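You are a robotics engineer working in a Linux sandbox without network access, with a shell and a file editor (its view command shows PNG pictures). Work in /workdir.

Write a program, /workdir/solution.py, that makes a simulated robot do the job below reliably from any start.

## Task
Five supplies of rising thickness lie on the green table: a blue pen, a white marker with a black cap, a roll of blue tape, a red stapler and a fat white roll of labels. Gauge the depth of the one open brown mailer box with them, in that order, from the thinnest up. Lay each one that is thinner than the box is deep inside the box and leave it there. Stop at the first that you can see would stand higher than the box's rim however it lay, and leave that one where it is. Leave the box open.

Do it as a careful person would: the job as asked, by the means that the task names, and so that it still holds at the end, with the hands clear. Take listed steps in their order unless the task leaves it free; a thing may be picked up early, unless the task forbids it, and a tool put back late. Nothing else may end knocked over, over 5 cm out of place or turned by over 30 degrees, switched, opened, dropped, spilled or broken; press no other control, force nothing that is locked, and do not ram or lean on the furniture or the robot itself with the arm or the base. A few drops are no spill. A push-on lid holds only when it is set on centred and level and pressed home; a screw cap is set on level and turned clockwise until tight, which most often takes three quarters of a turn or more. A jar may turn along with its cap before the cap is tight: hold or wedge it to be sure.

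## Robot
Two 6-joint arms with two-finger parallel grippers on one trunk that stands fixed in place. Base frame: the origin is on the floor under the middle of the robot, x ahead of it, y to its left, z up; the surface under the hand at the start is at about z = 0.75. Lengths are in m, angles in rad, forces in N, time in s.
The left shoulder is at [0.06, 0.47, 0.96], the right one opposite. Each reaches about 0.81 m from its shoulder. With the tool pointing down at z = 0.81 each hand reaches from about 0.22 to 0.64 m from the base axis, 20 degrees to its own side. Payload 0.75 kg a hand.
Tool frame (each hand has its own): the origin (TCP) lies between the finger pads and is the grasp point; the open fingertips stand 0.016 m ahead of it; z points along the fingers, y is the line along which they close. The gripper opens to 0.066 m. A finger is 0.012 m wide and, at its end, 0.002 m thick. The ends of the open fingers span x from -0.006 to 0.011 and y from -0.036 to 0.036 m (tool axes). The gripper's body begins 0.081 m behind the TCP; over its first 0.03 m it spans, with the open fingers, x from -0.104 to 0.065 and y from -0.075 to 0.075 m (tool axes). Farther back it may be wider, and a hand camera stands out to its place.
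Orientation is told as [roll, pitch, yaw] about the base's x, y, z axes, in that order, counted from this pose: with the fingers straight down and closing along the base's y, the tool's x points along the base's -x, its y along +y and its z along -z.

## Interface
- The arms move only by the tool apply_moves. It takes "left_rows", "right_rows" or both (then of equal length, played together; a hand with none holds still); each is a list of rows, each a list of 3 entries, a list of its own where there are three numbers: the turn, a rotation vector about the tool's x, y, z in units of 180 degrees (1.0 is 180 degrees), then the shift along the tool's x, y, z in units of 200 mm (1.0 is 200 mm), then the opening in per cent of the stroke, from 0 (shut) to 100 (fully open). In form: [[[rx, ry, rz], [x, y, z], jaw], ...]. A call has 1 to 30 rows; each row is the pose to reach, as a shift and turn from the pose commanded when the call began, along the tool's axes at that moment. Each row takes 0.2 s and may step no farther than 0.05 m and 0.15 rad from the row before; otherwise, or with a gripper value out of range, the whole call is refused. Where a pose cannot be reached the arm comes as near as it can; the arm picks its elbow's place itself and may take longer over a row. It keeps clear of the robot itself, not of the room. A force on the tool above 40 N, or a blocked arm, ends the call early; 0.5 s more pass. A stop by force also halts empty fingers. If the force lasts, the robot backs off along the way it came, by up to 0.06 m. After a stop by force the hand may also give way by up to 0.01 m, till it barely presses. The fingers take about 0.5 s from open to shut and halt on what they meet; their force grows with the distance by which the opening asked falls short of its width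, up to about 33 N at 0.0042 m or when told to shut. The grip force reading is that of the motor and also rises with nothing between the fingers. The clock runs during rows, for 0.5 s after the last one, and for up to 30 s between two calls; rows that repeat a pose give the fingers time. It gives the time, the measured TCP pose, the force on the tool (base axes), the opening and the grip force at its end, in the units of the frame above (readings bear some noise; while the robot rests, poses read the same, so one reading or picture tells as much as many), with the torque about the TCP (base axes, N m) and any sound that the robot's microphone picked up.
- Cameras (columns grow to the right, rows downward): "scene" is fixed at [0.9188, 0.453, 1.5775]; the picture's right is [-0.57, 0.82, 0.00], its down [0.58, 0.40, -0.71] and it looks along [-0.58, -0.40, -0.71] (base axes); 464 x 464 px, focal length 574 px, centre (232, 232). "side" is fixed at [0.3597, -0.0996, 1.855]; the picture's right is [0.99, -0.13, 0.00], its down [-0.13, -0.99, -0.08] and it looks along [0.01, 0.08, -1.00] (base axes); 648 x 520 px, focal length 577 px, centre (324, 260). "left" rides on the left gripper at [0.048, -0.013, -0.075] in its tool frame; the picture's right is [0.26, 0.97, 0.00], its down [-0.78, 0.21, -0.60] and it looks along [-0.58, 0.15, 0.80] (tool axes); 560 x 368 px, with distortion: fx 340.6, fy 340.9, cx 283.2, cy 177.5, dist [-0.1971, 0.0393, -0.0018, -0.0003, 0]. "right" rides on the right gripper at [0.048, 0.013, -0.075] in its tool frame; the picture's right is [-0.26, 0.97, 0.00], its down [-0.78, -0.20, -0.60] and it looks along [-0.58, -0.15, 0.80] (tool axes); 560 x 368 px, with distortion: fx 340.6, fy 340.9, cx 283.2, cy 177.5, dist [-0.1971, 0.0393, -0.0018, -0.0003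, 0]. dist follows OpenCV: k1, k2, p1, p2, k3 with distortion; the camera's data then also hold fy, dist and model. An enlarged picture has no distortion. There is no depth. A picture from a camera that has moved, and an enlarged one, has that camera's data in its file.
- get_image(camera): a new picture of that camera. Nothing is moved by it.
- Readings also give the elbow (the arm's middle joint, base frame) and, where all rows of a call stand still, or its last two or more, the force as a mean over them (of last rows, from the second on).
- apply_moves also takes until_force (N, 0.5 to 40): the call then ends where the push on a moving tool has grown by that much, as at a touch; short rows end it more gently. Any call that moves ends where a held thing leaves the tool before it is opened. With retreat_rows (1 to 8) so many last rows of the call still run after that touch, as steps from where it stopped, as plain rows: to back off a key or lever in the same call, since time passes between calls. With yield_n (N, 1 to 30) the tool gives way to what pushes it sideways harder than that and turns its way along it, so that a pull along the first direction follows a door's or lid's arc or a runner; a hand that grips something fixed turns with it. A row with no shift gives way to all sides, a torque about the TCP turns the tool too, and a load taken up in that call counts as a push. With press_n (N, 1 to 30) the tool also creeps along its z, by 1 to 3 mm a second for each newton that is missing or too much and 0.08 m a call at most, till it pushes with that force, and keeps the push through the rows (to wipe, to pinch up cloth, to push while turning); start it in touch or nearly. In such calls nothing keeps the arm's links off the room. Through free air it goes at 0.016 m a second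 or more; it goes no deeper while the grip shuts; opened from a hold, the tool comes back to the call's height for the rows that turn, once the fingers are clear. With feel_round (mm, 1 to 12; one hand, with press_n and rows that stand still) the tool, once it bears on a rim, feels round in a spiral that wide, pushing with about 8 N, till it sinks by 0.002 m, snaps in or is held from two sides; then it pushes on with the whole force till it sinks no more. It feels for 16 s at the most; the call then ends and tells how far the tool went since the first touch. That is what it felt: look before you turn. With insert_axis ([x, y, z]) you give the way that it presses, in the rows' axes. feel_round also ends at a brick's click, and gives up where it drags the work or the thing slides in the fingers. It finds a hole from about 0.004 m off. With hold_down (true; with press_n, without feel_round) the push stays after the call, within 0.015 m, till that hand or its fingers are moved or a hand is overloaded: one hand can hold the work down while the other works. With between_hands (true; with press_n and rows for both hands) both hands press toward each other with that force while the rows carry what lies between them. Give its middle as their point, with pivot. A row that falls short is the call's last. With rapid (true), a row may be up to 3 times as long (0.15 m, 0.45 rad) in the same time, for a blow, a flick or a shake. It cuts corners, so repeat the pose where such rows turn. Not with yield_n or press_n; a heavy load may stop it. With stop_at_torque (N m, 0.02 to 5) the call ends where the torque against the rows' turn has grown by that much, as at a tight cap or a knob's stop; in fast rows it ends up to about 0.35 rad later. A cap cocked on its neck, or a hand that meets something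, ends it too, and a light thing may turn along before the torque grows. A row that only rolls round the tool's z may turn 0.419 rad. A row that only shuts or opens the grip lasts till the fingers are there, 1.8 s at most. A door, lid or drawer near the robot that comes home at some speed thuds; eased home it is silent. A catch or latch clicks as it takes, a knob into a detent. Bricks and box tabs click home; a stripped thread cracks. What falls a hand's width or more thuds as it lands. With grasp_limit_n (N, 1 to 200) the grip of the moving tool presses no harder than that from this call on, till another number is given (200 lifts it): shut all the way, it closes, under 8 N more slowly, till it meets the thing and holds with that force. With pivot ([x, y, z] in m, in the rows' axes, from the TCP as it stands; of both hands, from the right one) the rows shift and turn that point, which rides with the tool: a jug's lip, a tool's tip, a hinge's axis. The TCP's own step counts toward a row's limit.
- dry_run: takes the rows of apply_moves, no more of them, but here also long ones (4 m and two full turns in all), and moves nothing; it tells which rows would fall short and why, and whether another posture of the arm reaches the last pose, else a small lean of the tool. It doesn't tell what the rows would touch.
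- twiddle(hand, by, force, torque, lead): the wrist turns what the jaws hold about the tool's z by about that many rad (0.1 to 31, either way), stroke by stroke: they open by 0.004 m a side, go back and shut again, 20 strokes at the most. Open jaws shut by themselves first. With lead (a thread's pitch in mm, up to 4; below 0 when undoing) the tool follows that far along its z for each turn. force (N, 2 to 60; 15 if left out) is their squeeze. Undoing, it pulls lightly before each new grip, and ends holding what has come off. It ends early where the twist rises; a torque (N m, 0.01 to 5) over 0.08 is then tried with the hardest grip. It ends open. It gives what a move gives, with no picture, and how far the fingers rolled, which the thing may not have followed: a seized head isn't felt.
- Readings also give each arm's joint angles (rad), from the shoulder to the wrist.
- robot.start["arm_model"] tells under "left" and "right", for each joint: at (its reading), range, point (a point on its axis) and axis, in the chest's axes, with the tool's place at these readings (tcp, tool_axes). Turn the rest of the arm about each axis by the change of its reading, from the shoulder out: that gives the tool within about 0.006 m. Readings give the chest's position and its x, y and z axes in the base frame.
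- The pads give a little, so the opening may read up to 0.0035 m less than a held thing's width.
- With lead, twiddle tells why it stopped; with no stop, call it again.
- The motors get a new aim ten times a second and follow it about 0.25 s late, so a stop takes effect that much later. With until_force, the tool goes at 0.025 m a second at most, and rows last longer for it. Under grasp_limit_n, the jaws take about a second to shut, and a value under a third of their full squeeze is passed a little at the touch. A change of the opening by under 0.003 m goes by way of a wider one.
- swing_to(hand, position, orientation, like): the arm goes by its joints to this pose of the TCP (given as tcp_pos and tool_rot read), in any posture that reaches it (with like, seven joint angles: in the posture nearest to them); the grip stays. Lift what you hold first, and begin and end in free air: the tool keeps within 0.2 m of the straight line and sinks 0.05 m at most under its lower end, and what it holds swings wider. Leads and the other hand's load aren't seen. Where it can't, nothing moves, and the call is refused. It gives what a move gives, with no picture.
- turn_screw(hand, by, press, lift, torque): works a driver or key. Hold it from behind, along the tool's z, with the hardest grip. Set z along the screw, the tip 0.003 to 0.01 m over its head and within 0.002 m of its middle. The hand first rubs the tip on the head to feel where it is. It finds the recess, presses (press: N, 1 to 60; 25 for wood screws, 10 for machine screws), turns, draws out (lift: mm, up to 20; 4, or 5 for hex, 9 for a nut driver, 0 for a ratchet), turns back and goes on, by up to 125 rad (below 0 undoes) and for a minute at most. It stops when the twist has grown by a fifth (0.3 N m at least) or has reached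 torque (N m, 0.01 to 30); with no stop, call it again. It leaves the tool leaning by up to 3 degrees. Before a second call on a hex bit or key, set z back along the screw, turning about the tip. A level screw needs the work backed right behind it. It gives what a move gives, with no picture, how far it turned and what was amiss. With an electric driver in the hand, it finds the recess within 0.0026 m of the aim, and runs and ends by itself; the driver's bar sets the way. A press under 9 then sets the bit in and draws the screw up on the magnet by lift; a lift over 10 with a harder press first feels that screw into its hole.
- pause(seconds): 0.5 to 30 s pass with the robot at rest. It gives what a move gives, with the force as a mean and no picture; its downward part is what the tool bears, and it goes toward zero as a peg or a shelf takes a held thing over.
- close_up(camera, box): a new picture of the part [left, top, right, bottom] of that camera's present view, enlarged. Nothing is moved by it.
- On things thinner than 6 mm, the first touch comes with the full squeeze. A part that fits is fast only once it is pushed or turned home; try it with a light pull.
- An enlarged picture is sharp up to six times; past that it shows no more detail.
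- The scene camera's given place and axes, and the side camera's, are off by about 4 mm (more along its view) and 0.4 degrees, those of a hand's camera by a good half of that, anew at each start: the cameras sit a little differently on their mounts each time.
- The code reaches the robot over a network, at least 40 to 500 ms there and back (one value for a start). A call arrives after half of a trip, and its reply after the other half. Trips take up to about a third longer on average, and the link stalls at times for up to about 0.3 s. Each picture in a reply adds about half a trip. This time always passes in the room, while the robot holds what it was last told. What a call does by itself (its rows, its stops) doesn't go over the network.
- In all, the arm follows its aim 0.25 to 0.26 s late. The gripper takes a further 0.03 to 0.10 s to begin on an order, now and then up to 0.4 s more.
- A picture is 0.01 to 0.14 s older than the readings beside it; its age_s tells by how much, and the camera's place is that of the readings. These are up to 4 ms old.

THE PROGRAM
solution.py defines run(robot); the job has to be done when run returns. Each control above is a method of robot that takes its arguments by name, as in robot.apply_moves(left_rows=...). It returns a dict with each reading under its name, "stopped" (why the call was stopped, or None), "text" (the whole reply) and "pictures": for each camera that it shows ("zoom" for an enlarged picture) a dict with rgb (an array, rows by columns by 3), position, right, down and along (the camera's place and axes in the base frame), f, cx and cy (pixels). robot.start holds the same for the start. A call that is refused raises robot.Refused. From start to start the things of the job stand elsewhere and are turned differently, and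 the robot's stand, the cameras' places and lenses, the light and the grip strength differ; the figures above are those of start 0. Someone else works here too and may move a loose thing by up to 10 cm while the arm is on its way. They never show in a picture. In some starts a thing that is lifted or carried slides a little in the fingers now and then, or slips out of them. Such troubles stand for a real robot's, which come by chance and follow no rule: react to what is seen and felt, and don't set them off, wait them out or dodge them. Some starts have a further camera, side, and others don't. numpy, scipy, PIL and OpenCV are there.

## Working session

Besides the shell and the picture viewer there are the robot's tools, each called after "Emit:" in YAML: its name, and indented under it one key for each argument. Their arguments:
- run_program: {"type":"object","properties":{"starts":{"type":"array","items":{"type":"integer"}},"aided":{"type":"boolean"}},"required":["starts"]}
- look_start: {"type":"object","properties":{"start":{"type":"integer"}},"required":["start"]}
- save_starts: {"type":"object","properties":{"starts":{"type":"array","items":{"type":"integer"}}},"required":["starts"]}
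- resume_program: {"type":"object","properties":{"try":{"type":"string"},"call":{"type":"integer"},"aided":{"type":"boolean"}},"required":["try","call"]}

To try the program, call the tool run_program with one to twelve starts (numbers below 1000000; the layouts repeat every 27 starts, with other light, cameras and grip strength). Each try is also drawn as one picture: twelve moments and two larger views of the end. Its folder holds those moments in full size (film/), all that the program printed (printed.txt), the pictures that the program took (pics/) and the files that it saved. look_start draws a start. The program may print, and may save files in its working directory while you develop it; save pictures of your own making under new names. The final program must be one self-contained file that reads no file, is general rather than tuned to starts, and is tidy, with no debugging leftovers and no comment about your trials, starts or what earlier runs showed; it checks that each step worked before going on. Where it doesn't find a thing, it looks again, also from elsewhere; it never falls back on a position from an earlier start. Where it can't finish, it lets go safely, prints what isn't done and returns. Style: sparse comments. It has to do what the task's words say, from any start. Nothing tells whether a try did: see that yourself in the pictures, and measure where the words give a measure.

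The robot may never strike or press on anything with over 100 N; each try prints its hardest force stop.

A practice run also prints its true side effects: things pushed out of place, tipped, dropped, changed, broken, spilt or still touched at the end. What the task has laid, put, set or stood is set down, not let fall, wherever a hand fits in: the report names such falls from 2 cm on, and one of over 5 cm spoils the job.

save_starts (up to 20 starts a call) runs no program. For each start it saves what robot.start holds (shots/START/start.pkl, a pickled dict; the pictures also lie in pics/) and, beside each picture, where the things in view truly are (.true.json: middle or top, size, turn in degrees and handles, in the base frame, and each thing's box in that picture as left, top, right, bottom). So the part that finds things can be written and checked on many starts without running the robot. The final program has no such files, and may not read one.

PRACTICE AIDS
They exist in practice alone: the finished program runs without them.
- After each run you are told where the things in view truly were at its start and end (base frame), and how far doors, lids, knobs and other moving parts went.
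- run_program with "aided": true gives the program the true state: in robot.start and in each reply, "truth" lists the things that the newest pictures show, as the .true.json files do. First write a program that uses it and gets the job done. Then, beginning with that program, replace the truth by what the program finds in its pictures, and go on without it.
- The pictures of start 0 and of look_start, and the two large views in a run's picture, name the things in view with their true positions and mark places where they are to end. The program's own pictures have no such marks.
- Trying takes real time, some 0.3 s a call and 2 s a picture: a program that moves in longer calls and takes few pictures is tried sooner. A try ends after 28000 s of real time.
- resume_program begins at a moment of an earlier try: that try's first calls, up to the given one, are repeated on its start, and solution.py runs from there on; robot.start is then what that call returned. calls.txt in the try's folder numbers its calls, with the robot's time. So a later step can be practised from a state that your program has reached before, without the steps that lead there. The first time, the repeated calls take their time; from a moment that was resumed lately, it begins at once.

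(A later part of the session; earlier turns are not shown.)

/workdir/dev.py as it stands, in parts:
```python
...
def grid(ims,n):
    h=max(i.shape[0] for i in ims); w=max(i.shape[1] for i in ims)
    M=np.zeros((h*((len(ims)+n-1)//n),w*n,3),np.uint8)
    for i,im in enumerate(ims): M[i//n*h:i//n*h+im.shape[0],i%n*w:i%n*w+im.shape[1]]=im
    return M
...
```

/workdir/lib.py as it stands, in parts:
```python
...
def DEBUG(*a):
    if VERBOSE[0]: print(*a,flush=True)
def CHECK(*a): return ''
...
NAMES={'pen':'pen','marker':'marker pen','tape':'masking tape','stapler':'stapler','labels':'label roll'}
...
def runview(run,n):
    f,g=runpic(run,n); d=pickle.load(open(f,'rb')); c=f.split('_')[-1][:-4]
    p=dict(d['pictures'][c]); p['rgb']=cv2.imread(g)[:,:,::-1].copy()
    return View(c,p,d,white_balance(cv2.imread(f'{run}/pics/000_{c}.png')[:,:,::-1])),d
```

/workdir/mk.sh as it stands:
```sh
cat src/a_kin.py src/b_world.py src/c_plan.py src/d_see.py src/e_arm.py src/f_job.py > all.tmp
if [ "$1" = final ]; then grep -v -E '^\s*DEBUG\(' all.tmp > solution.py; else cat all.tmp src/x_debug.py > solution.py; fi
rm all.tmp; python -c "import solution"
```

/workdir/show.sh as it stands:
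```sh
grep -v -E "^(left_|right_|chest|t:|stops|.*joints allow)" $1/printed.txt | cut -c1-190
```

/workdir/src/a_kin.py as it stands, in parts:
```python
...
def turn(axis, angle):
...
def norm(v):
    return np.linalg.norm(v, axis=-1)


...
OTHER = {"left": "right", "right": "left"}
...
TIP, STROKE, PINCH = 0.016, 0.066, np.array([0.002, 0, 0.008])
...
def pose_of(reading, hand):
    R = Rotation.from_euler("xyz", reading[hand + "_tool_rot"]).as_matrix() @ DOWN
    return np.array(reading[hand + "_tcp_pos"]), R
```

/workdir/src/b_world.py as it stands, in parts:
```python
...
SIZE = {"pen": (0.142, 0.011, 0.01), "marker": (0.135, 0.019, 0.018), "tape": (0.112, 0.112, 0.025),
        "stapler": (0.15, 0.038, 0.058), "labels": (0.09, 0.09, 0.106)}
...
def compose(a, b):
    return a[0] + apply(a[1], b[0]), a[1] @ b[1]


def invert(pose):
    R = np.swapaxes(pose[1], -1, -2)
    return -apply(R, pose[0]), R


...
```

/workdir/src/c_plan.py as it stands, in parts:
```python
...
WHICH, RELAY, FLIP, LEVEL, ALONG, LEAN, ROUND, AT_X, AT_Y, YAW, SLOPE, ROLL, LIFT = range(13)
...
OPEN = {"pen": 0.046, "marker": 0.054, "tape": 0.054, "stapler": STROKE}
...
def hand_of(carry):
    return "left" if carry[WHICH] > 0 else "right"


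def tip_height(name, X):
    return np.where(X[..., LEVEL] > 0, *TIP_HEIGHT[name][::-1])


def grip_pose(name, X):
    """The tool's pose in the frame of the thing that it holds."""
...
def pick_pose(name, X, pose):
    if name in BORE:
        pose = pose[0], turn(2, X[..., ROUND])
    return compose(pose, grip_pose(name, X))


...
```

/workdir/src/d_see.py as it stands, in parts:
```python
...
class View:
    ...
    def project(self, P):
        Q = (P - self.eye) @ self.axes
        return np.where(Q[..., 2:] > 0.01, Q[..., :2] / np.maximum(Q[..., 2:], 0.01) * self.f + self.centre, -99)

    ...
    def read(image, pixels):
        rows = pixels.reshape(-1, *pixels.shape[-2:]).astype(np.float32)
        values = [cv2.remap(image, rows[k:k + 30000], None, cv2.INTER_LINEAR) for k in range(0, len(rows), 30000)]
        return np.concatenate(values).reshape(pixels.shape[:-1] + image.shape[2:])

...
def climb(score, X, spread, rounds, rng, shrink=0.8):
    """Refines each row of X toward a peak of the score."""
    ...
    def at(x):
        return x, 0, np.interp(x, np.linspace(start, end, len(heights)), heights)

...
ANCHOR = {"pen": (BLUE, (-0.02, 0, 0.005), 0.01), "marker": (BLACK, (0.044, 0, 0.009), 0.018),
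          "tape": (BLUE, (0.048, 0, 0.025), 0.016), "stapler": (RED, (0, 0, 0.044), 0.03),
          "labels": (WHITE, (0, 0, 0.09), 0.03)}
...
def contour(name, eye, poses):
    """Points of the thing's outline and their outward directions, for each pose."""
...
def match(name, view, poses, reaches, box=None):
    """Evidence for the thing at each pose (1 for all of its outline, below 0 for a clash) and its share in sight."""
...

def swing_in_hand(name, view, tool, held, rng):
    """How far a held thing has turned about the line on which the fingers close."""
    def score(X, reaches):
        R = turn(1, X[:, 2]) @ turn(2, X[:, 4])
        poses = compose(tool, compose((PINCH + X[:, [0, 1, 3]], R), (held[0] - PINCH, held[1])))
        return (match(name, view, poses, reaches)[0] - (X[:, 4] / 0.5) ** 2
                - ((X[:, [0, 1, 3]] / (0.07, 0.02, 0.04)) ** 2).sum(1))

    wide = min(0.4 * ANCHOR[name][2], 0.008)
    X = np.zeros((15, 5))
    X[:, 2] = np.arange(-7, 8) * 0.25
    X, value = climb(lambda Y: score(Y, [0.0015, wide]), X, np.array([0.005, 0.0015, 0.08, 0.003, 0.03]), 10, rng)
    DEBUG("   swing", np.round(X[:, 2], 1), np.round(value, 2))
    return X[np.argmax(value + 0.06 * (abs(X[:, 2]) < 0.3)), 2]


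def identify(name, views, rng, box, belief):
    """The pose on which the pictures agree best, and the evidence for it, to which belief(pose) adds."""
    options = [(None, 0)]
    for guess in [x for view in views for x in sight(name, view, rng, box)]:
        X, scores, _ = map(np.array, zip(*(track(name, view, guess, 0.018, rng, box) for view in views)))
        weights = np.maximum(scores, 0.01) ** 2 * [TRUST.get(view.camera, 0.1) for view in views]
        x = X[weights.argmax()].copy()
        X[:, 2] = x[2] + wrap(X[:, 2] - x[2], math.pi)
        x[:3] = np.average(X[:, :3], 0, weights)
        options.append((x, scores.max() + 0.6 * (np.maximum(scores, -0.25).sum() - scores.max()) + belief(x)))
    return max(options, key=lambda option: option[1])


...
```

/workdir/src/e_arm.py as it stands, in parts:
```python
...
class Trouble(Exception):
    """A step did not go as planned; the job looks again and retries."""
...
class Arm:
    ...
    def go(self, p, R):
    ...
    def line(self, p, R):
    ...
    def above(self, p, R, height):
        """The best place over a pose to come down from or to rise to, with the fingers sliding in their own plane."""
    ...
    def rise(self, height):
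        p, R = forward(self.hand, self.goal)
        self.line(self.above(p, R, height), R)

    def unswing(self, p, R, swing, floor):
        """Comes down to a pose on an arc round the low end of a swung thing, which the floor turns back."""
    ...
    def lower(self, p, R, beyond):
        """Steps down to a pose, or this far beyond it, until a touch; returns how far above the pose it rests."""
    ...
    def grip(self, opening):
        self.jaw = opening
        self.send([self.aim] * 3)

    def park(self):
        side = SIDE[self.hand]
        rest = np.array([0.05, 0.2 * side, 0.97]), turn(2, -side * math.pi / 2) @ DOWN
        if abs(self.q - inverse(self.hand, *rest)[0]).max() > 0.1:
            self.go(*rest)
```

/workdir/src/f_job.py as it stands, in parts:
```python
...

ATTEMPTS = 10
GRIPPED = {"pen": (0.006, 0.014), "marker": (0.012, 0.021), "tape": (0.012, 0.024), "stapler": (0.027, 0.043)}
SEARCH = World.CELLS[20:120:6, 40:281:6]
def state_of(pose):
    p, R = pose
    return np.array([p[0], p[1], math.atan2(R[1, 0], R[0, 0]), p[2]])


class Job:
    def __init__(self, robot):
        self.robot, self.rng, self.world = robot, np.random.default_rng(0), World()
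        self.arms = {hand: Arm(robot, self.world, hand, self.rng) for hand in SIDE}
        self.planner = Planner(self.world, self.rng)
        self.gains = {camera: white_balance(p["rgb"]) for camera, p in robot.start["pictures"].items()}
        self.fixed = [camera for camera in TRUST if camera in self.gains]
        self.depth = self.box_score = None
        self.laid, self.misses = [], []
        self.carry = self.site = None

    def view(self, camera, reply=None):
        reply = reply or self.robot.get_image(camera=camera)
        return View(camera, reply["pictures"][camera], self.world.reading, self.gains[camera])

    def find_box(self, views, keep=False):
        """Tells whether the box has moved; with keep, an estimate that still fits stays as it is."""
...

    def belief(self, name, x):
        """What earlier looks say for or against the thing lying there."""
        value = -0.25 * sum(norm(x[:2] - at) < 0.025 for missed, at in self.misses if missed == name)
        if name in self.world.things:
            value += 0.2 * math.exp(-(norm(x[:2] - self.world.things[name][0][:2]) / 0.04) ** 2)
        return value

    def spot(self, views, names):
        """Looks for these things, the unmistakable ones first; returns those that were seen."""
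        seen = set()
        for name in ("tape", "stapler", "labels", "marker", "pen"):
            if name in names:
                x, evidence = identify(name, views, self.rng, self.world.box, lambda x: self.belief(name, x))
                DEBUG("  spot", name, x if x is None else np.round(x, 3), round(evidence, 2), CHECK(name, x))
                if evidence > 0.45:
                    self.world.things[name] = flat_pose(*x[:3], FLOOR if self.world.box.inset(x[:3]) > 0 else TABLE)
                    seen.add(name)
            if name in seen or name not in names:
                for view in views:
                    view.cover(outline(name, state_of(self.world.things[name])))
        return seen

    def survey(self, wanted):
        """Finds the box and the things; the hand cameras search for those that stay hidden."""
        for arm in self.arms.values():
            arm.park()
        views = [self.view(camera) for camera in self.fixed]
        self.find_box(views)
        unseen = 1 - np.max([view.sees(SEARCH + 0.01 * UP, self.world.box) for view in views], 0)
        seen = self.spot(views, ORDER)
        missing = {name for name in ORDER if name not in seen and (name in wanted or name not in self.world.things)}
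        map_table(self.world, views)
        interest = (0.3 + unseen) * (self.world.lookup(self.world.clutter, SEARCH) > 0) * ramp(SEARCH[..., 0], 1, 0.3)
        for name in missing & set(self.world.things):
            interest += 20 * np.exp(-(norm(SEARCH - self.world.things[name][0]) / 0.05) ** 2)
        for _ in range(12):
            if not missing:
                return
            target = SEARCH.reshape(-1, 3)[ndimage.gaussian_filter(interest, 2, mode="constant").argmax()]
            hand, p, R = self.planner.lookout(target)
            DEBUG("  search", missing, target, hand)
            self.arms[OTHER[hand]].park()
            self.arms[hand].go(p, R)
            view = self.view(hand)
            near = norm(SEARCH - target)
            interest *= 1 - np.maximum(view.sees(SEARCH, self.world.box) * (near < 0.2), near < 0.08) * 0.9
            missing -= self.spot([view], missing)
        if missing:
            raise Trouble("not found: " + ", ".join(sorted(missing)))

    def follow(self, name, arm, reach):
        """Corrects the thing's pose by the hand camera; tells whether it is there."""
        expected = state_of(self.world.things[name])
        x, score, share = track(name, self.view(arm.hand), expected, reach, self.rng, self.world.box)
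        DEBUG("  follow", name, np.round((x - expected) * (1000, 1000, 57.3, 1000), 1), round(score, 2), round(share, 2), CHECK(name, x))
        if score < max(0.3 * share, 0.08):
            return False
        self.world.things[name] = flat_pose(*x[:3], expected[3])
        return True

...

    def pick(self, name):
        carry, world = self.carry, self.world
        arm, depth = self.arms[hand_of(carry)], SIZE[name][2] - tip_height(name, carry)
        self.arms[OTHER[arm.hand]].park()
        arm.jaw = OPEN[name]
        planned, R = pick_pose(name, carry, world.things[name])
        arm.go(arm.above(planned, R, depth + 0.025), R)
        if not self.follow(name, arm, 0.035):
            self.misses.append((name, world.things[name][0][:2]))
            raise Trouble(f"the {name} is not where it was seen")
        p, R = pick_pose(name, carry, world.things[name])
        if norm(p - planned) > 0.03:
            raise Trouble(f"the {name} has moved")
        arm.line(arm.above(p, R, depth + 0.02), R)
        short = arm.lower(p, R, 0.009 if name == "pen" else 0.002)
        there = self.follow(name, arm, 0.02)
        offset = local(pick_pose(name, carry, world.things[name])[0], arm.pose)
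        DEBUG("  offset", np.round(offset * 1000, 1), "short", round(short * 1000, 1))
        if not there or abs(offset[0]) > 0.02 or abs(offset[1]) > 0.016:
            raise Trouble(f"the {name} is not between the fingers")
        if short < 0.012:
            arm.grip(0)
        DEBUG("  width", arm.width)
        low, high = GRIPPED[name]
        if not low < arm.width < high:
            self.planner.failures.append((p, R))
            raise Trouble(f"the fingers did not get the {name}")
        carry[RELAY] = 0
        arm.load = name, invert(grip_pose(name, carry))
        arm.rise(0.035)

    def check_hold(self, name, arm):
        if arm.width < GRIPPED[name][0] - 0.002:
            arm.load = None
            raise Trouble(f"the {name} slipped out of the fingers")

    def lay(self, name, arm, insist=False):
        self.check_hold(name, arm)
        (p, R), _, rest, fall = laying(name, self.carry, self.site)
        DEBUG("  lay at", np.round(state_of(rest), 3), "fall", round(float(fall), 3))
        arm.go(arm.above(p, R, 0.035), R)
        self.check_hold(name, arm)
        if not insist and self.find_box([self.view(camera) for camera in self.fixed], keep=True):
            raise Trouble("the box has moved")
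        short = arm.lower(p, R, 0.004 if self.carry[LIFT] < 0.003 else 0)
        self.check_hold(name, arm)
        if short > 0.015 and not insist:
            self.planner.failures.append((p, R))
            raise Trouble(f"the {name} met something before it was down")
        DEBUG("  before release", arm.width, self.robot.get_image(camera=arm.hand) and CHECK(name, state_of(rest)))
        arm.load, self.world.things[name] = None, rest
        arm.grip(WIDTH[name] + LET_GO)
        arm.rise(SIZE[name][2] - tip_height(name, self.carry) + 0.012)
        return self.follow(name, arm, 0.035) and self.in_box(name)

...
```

```bash
cd /workdir && sh show.sh runs/010_start0 | grep -v lower | sed -n 120,175p; cat t_fol.py; cat t_job.py
```

```text
go left room [ 43.  39. 107.] ends [43. 63.] len 111 True
      [103 side t=192 cpu=49]
      [104 scene t=192 cpu=49]
box [ 0.645 -0.023] [  6.7 112.6] 0.0808 0.59 False | err [ 5. -8.] 0.7 lid 112.2
   relaxed [ 2.3  0.5 -0.8] [-2.9, 6.8, -1.1]
      [114 left t=202 cpu=50]
  before release 0.0079 | err [ -7. -12.] 2 tilt 54 z [0.745, 0.764]
      [117 left t=206 cpu=50]
  follow pen [1.6 5.1 1.4 2.2] 0.42 0.38 | err [-5. -7.] 3 tilt 54 z [0.746, 0.762]
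go left room [ 48.  23. 108.] ends [62. 83.] len 648 True
      [119 side t=210 cpu=50]
      [120 scene t=210 cpu=50]
box [ 0.645 -0.023] [  6.7 112.6] 0.0806 0.59 False | err [ 5. -8.] 0.7 lid 112.2
  spot tape [0.371 0.324 0.    0.75 ] 1.79 | err [ 1. -7.] 0 tilt 0 z [0.75, 0.775]
  spot stapler [ 0.28  -0.348  5.916  0.75 ] 1.58 | err [  2. -10.] 2 tilt 0 z [0.75, 0.782]
  spot labels [ 0.246 -0.458  0.     0.75 ] 1.08 | err [ 3. -8.] 0 tilt 0 z [0.75, 0.856]
  spot marker [ 0.269 -0.099  3.642  0.75 ] 1.38 | err [ 2. -7.] -0 tilt 0 z [0.75, 0.768]
  spot pen [0.311 0.084 4.783 0.75 ] 1.42 | err [ 1. -7.] 0 tilt 54 z [0.746, 0.762]
   plan stapler [-0.959 -1.     0.487  0.311  0.024  0.617  0.    -0.061 -0.048 -2.357 -0.085  0.057 -0.001] 2.06
   plan tape [-0.613  1.    -0.287  0.735  0.     0.361  0.857 -0.099  0.001 -3.044  0.062 -0.237 -0.003] 4.09
   plan marker [-0.944 -1.    -0.381  0.    -0.007 -0.496  0.    -0.047 -0.066  0.742 -0.066 -0.589 -0.027] 1.15
   plan pen [-0.702 -1.    -0.1    0.     0.024  0.234  0.    -0.099 -0.084 -1.051 -0.2    0.134 -0.013] 2.87
go right room [47. 40. 70.] ends [127.  57.] len 768 True
      [123 right t=225 cpu=57]
  follow pen [ 1.3  3.7 -0.6  1.7] 0.5 0.47 | err [ 2. -3.] -1 tilt 54 z [0.746, 0.762]
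   relaxed [ 3.4 -2.1 -0.4] [2.9, 8.5, 1.3]
      [132 right t=233 cpu=57]
  follow pen [ 1.1 -0.4 -0.5  1. ] 0.56 0.54 | err [ 3. -3.] -1 tilt 54 z [0.746, 0.762]
  offset [ 1.9 -2.4  0. ] short -0.5
  width 0.009
  lay at [ 0.548 -0.092 -0.961  0.753] fall 0.014
go right room [22. 39. 69.] ends [54. 22.] len 435 True
      [136 side t=243 cpu=59]
      [137 scene t=243 cpu=59]
box [ 0.703 -0.013] [  3.8 112.4] 0.0793 0.45 True | err [ 7. -8.] -0.2 lid 175.0
Trying again: the box has moved.
   plan pen [-0.702  0.    -0.1    0.     0.024  0.234  0.    -0.113 -0.093 -0.914 -0.312  0.337 -0.01 ] 9.24
  lay at [ 0.601 -0.084 -0.954  0.753] fall 0.02
go right room [-7. 44. 69.] ends [-7. 17.] len 171 True
      [140 side t=252 cpu=62]
      [141 scene t=252 cpu=62]
box [ 0.7   -0.016] [  4.2 175.6] 0.0792 0.55 True | err [ 6. -9.] 1.2 lid 175.0
Trying again: the box has moved.
   plan pen [-0.702  0.    -0.1    0.     0.024  0.234  0.    -0.113 -0.093 -0.93  -0.299  0.325 -0.009] 8.61
  lay at [ 0.598 -0.087 -0.955  0.753] fall 0.02
go right room [18. 44. 69.] ends [20. 18.] len 141 True
      [144 side t=260 cpu=63]
      [145 scene t=260 cpu=63]
box [ 0.7   -0.016] [  4.1 176.5] 0.0791 0.56 False | err [ 6. -9.] 1.1 lid 175.0
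   relaxed [-0.  -7.9 -7.6] [17.0, 12.5, -1.5]
      [153 right t=269 cpu=64]
  before release 0.0084 | err [13.  3.] -18 tilt 108 z [0.747, 0.834]
      [156 right t=273 cpu=64]
  follow pen [-0.6 10.7 13.4 -2.6] 0.37 0.33 | err [-0. -4.] 2 tilt 162 z [0.752, 0.765]
===== marker
go right room [ 2. 46. 73.] ends [  2. 127.] len 1026 True
from lib import *
import re
VERBOSE[0]=False
rng=np.random.default_rng(0)
for run in sys.argv[1:]:
    L=open(f'runs/{run}/printed.txt').read().split('\n')
    for a,b in zip(L,L[1:]):
        m=re.match(r'\s+\[(\d+) (left|right)',a); k=re.match(r'\s+follow (\w+)',b)
        if not(m and k): continue
        n,name=int(m[1]),k[1]; v,d=runview('runs/'+run,n); x0=state_of(d['things'][name]); B=Box(*d['box'])
        x,s,sh=track(name,v,x0,.035,rng,B); t=d['all'].get(NAMES[name])
        neg=[track(name,v,x0+np.r_[turn(2,x0[2]+a)[:2,1]*.075,.4,0],.035,rng,B)[1:] for a in (0,np.pi)]
        print(run,n,name,f'{s:.2f} {sh:.2f}',((x[:2]-t['centre'][:2])*1000).round() if t else '',round(math.degrees(wrap(x[2]-math.radians(t['yaw'])))) if t and name!='tape' else '','neg',np.round(neg,2).ravel())
from lib import *
class Fake:
    Refused=KeyError
    def __init__(s,d): s.start=d
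    def get_image(s,camera): return s.start
for s in map(int,sys.argv[1:]):
    j=Job(Fake(start(s))); t=time.time()
    j.find_box([j.view(c,j.robot.start) for c in j.gains]); print(time.time()-t)
    V=[j.view(c) for c in j.fixed]; j.find_box(V); print(time.time()-t)
    print(j.spot(V,ORDER)); print(time.time()-t); map_table(j.world,V); print(time.time()-t)
    T=truth(s)
    for n in ORDER:
        if n not in j.world.things and NAMES[n] in T: j.world.things[n]=flat_pose(*T[NAMES[n]]['centre'][:2],math.radians(T[NAMES[n]]['yaw']))
    X,site=j.planner.plan(list(ORDER[:4])); print(time.time()-t)
    X=X.copy();X[RELAY]=0; j.planner.into_box('pen',list(ORDER[:4]),X); j.planner.onto_table('pen',held=X); print(time.time()-t)
    print(j.planner.lookout(np.array([.3,-.4,TABLE]))); print(time.time()-t)
    for a in j.arms.values():
        side=SIDE[a.hand]; q=inverse(a.hand,np.array([0.05, 0.2 * side, 0.97]), turn(2, -side * math.pi / 2) @ DOWN)[0]
        sp=a.space(); P=route(sp,a.q,q,j.rng); print(sp.clearances(resample(P,.003)).min(0),time.time()-t)
    cv2.imwrite('v/map.png',cv2.resize(np.dstack([j.world.clutter<0,j.world.bare>0,j.world.clutter<0]).astype(np.uint8)[::-1,::-1]*200,None,fx=3,fy=3))
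```

```bash
cd /workdir && cat > t_swing.py <<'E'
from lib import *
rng=np.random.default_rng(0)
ims=[]
for run,n,name,hand,X in (('010_start0',153,'pen','right',[-0.702,0,-0.1,0,0.024,0.234,0,0,0,0,0,0,0]),('010_start0',114,'pen','left',[.5,0,-.8,0,.039,.067,0,0,0,0,0,0,0]),('010_start0',32,'pen','left',[.5,0,.01,0,0,0,0,0,0,0,0,0,0])):
    v,d=runview('runs/'+run,n); X=np.array(X); held=invert(grip_pose(name,X)); tool=pose_of(d,hand); t=time.time()
    s=swing_in_hand(name,v,tool,held,rng); print(s,time.time()-t,d['all'][NAMES[name]])
    pose=compose(tool,compose((PINCH,turn(1,s)),(held[0]-PINCH,held[1])))
    P,_=contour(name,v.eye,(pose[0][None],pose[1][None])); im=v.rgb[:,:,::-1].copy()
    for p in v.project(P[0]): cv2.circle(im,p.round().astype(int).tolist(),2,(0,0,255),-1)
    ims.append(im)
cv2.imwrite('v/c2.png',grid(ims,2))
E
python t_swing.py
```

```text
   swing [-1.8 -1.6 -1.6 -0.8 -0.6 -0.5 -0.1  0.1  0.4  0.7  1.1  1.   1.2  1.6  1.6] [-0.   -0.   -0.    0.07  0.09  0.1   0.08  0.11  0.14  0.16  0.26  0.25  0.34  0.05  0.03]
1.1773342880592785 0.04572033882141113 {'name': 'pen', 'centre': [0.585, -0.09, 0.79], 'size': [0.142, 0.012, 0.01], 'yaw': -37.0, 'tilt': 108, 'foot_top_z': [0.747, 0.834]}
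   swing [-1.9 -1.9 -1.  -0.9 -0.6 -0.4 -0.2 -0.2  0.2  0.3  0.7  1.2  1.3  1.5  1.9] [ 0.05 -0.    0.3   0.32  0.34  0.35  0.35  0.34  0.29  0.28  0.28 -0.01  0.03  0.02  0.18]
-0.22632496152820478 0.045676231384277344 {'name': 'pen', 'centre': [0.31, 0.091, 0.754], 'size': [0.142, 0.012, 0.01], 'yaw': -86.0, 'tilt': 54, 'foot_top_z': [0.745, 0.764]}
   swing [-1.8 -1.3 -1.2 -0.8 -0.7 -0.5 -0.2  0.   0.   0.3  0.7  0.8  1.3  1.4  1.8] [0.14 0.26 0.31 0.57 0.62 0.65 0.71 0.84 0.84 0.78 0.48 0.5  0.38 0.36 0.13]
0.04744629490316948 0.04437732696533203 {'name': 'pen', 'centre': [0.3, 0.037, 0.755], 'size': [0.142, 0.012, 0.01], 'yaw': -96.0, 'tilt': 3, 'foot_top_z': [0.75, 0.761]}
```

View /workdir/v/c2.png

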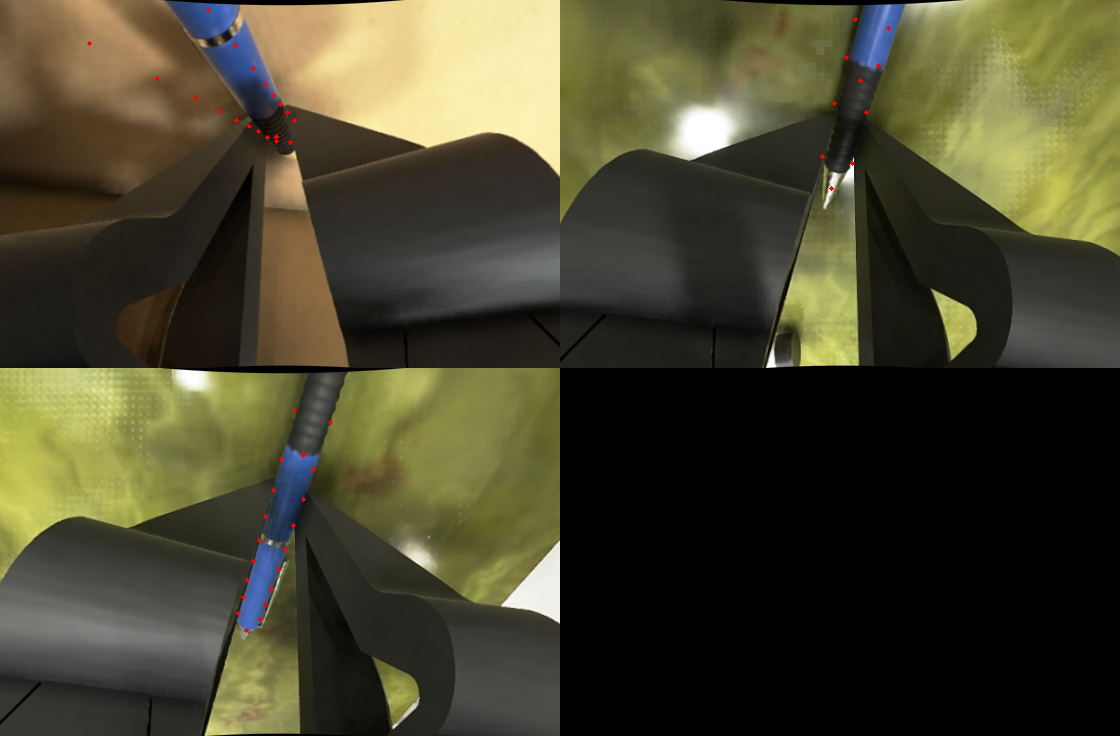

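```bash
cd /workdir && python - <<'E'
import re
p='src/d_see.py'; s=open(p).read()
a=s.index('def swing_in_hand'); b=s.index('def identify')
s=s[:a]+'''def in_hand(name, view, tool, held, rng, settled):
    """A held thing's pose in the tool frame: how it was gripped or, once that is settled, how it has swung since."""
    def moved(X):
        R = turn(1, X[..., 3]) @ turn(2, X[..., 4])
        return compose((PINCH + X[..., :3], R), (held[0] - PINCH, held[1]))

    def score(X):
        return match(name, view, compose(tool, moved(X)), reaches)[0] - ((X / leeway) ** 2).sum(1)

    reaches = [0.0012, min(0.4 * ANCHOR[name][2], 0.008)]
    leeway = np.array([0.05, 0.006, 0.03, 8, 0.15] if settled else [0.1, 0.025, 0.025, 0.3, 0.4])
    spread = np.array([0.004, 0.0005, 0.002, 0.08, 0.01] if settled else [0.005, 0.0025, 0.002, 0.01, 0.03])
    X = np.outer(np.arange(-7, 8), [0, 0, 0, 0.25, 0] if settled else [0.007, 0, 0, 0, 0])
    X, value = climb(score, X, spread, 12, rng)
    x = X[np.argmax(value + 0.05 * (abs(X[:, 3]) < 0.3))]
    DEBUG("   in hand", np.round(x * (1000, 1000, 1000, 1, 1), 2), np.round(value, 2))
    return moved(x), x[0], x[3], value.max()


'''+s[b:]
open(p,'w').write(s)

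p='src/f_job.py'; s=open(p).read()
a=s.index('    def belief'); b=s.index('    def spot')
s=s[:a]+'''    def missed(self, name, x):
        """How often the hand has not found the thing there."""
        return sum(norm(x[:2] - at[:2]) < 0.025 for other, at in self.misses if other == name)

    def belief(self, name, x):
        """What earlier looks say for or against the thing lying there."""
        value = -0.1 * self.missed(name, x) ** 2
        if name in self.world.things:
            value += 0.2 * math.exp(-(norm(x[:2] - self.world.things[name][0][:2]) / 0.04) ** 2)
        return value

'''+s[b:]
s=s.replace('''        for _ in range(12):
            if not missing:
                return
''','''        while missing and self.looks:
            self.looks -= 1
''')
s=s.replace('''        if missing:
            raise Trouble("not found''','''        if missing - {"labels"}:
            raise Trouble("not found''')
s=s.replace('''        self.laid, self.misses = [], []
''','''        self.misses, self.looks = [], LOOKS
''')
s=s.replace("ATTEMPTS = 10\n","ATTEMPTS, LOOKS = 12, 40\n")
s=s.replace("if score < max(0.3 * share, 0.08):","if score < np.clip(0.3 * share, 0.08, 0.18):")
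a=s.index('    def pick('); b=s.index('    def check_hold')
s=s[:a]+'''    def pick(self, name):
        carry, world = self.carry, self.world
        arm, depth = self.arms[hand_of(carry)], SIZE[name][2] - tip_height(name, carry)
        self.arms[OTHER[arm.hand]].park()
        arm.jaw, seen_at = OPEN[name], world.things[name][0]
        planned, R = pick_pose(name, carry, world.things[name])
        arm.go(arm.above(planned, R, depth + 0.025), R)
        if not self.follow(name, arm, 0.035) and not self.missed(name, seen_at):
            self.misses.append((name, seen_at))
            raise Trouble(f"the {name} is not where it was seen")
        p, R = pick_pose(name, carry, world.things[name])
        if norm(p - planned) > 0.03:
            raise Trouble(f"the {name} has moved")
        arm.line(arm.above(p, R, depth + 0.02), R)
        short = arm.lower(p, R, 0.009 if name == "pen" else 0.002)
        if short < 0.012:
            arm.grip(0)
        DEBUG("  width", arm.width, "short", round(short * 1000, 1))
        low, high = GRIPPED[name]
        if not low < arm.width < high:
            self.planner.failures.append((p, R))
            self.misses.append((name, seen_at))
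            raise Trouble(f"the fingers did not get the {name}")
        meant = invert(grip_pose(name, carry))
        held, off, _, score = in_hand(name, self.view(arm.hand), arm.pose, meant, self.rng, False)
        if score > 0.2 and abs(off) > 0.02:
            raise Trouble(f"the {name} was gripped at the wrong place")
        carry[RELAY], arm.load = 0, (name, held if score > 0.2 else meant)
        self.misses = []
        arm.rise(0.035)

'''+s[b:]
s=s.replace('''        arm.go(arm.above(p, R, 0.035), R)
        self.check_hold(name, arm)
        if not insist and self.find_box([self.view(camera) for camera in self.fixed], keep=True):
            raise Trouble("the box has moved")
        short''','''        arm.go(arm.above(p, R, 0.1), R)
        self.check_hold(name, arm)
        if not insist and self.find_box([self.view(camera) for camera in self.fixed], keep=True):
            raise Trouble("the box has moved")
        *_, swing, score = in_hand(name, self.view(arm.hand), arm.pose, arm.load[1], self.rng, True)
        DEBUG("  swing", round(swing, 2), round(score, 2), "planned slope", round(self.carry[SLOPE], 2), CHECK(name, state_of(rest)))
        if abs(swing) > 0.4 and score > 0.15 and not insist:
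            arm.unswing(p, R, swing, rest[0][2])
        else:
            arm.go(arm.above(p, R, 0.03), R)
        short''')
open(p,'w').write(s)
E
sh mk.sh; python t_job.py 0 2>&1 | tail -12
```

```text
   plan pen [-0.201  0.225  0.385  0.    -0.024 -0.333  0.    -0.104 -0.095  1.956  0.104 -0.062  0.001] 6.5
   relay pen [ 0.345  0.     0.568  0.     0.     0.012  0.    -0.044  0.065  1.746  0.     0.     0.   ] 0.0
16.15197992324829
   plan pen [ 0.345  0.     0.568  0.     0.     0.012  0.    -0.16   0.045  1.657  0.194 -0.241 -0.012] 23.34
   relay pen [ 0.345  0.     0.568  0.     0.     0.012  0.    -0.021  0.071  0.857  0.     0.     0.   ] 0.0
17.312938928604126
('right', array([ 0.341, -0.407,  1.045]), array([[-0.505, -0.689, -0.519],
       [-0.689,  0.685, -0.238],
       [ 0.519,  0.238, -0.821]]))
17.421340465545654
[-0.008  0.177  0.091  1.012] 17.94072413444519
[0.086 0.177 0.088 1.012] 17.986956119537354
```

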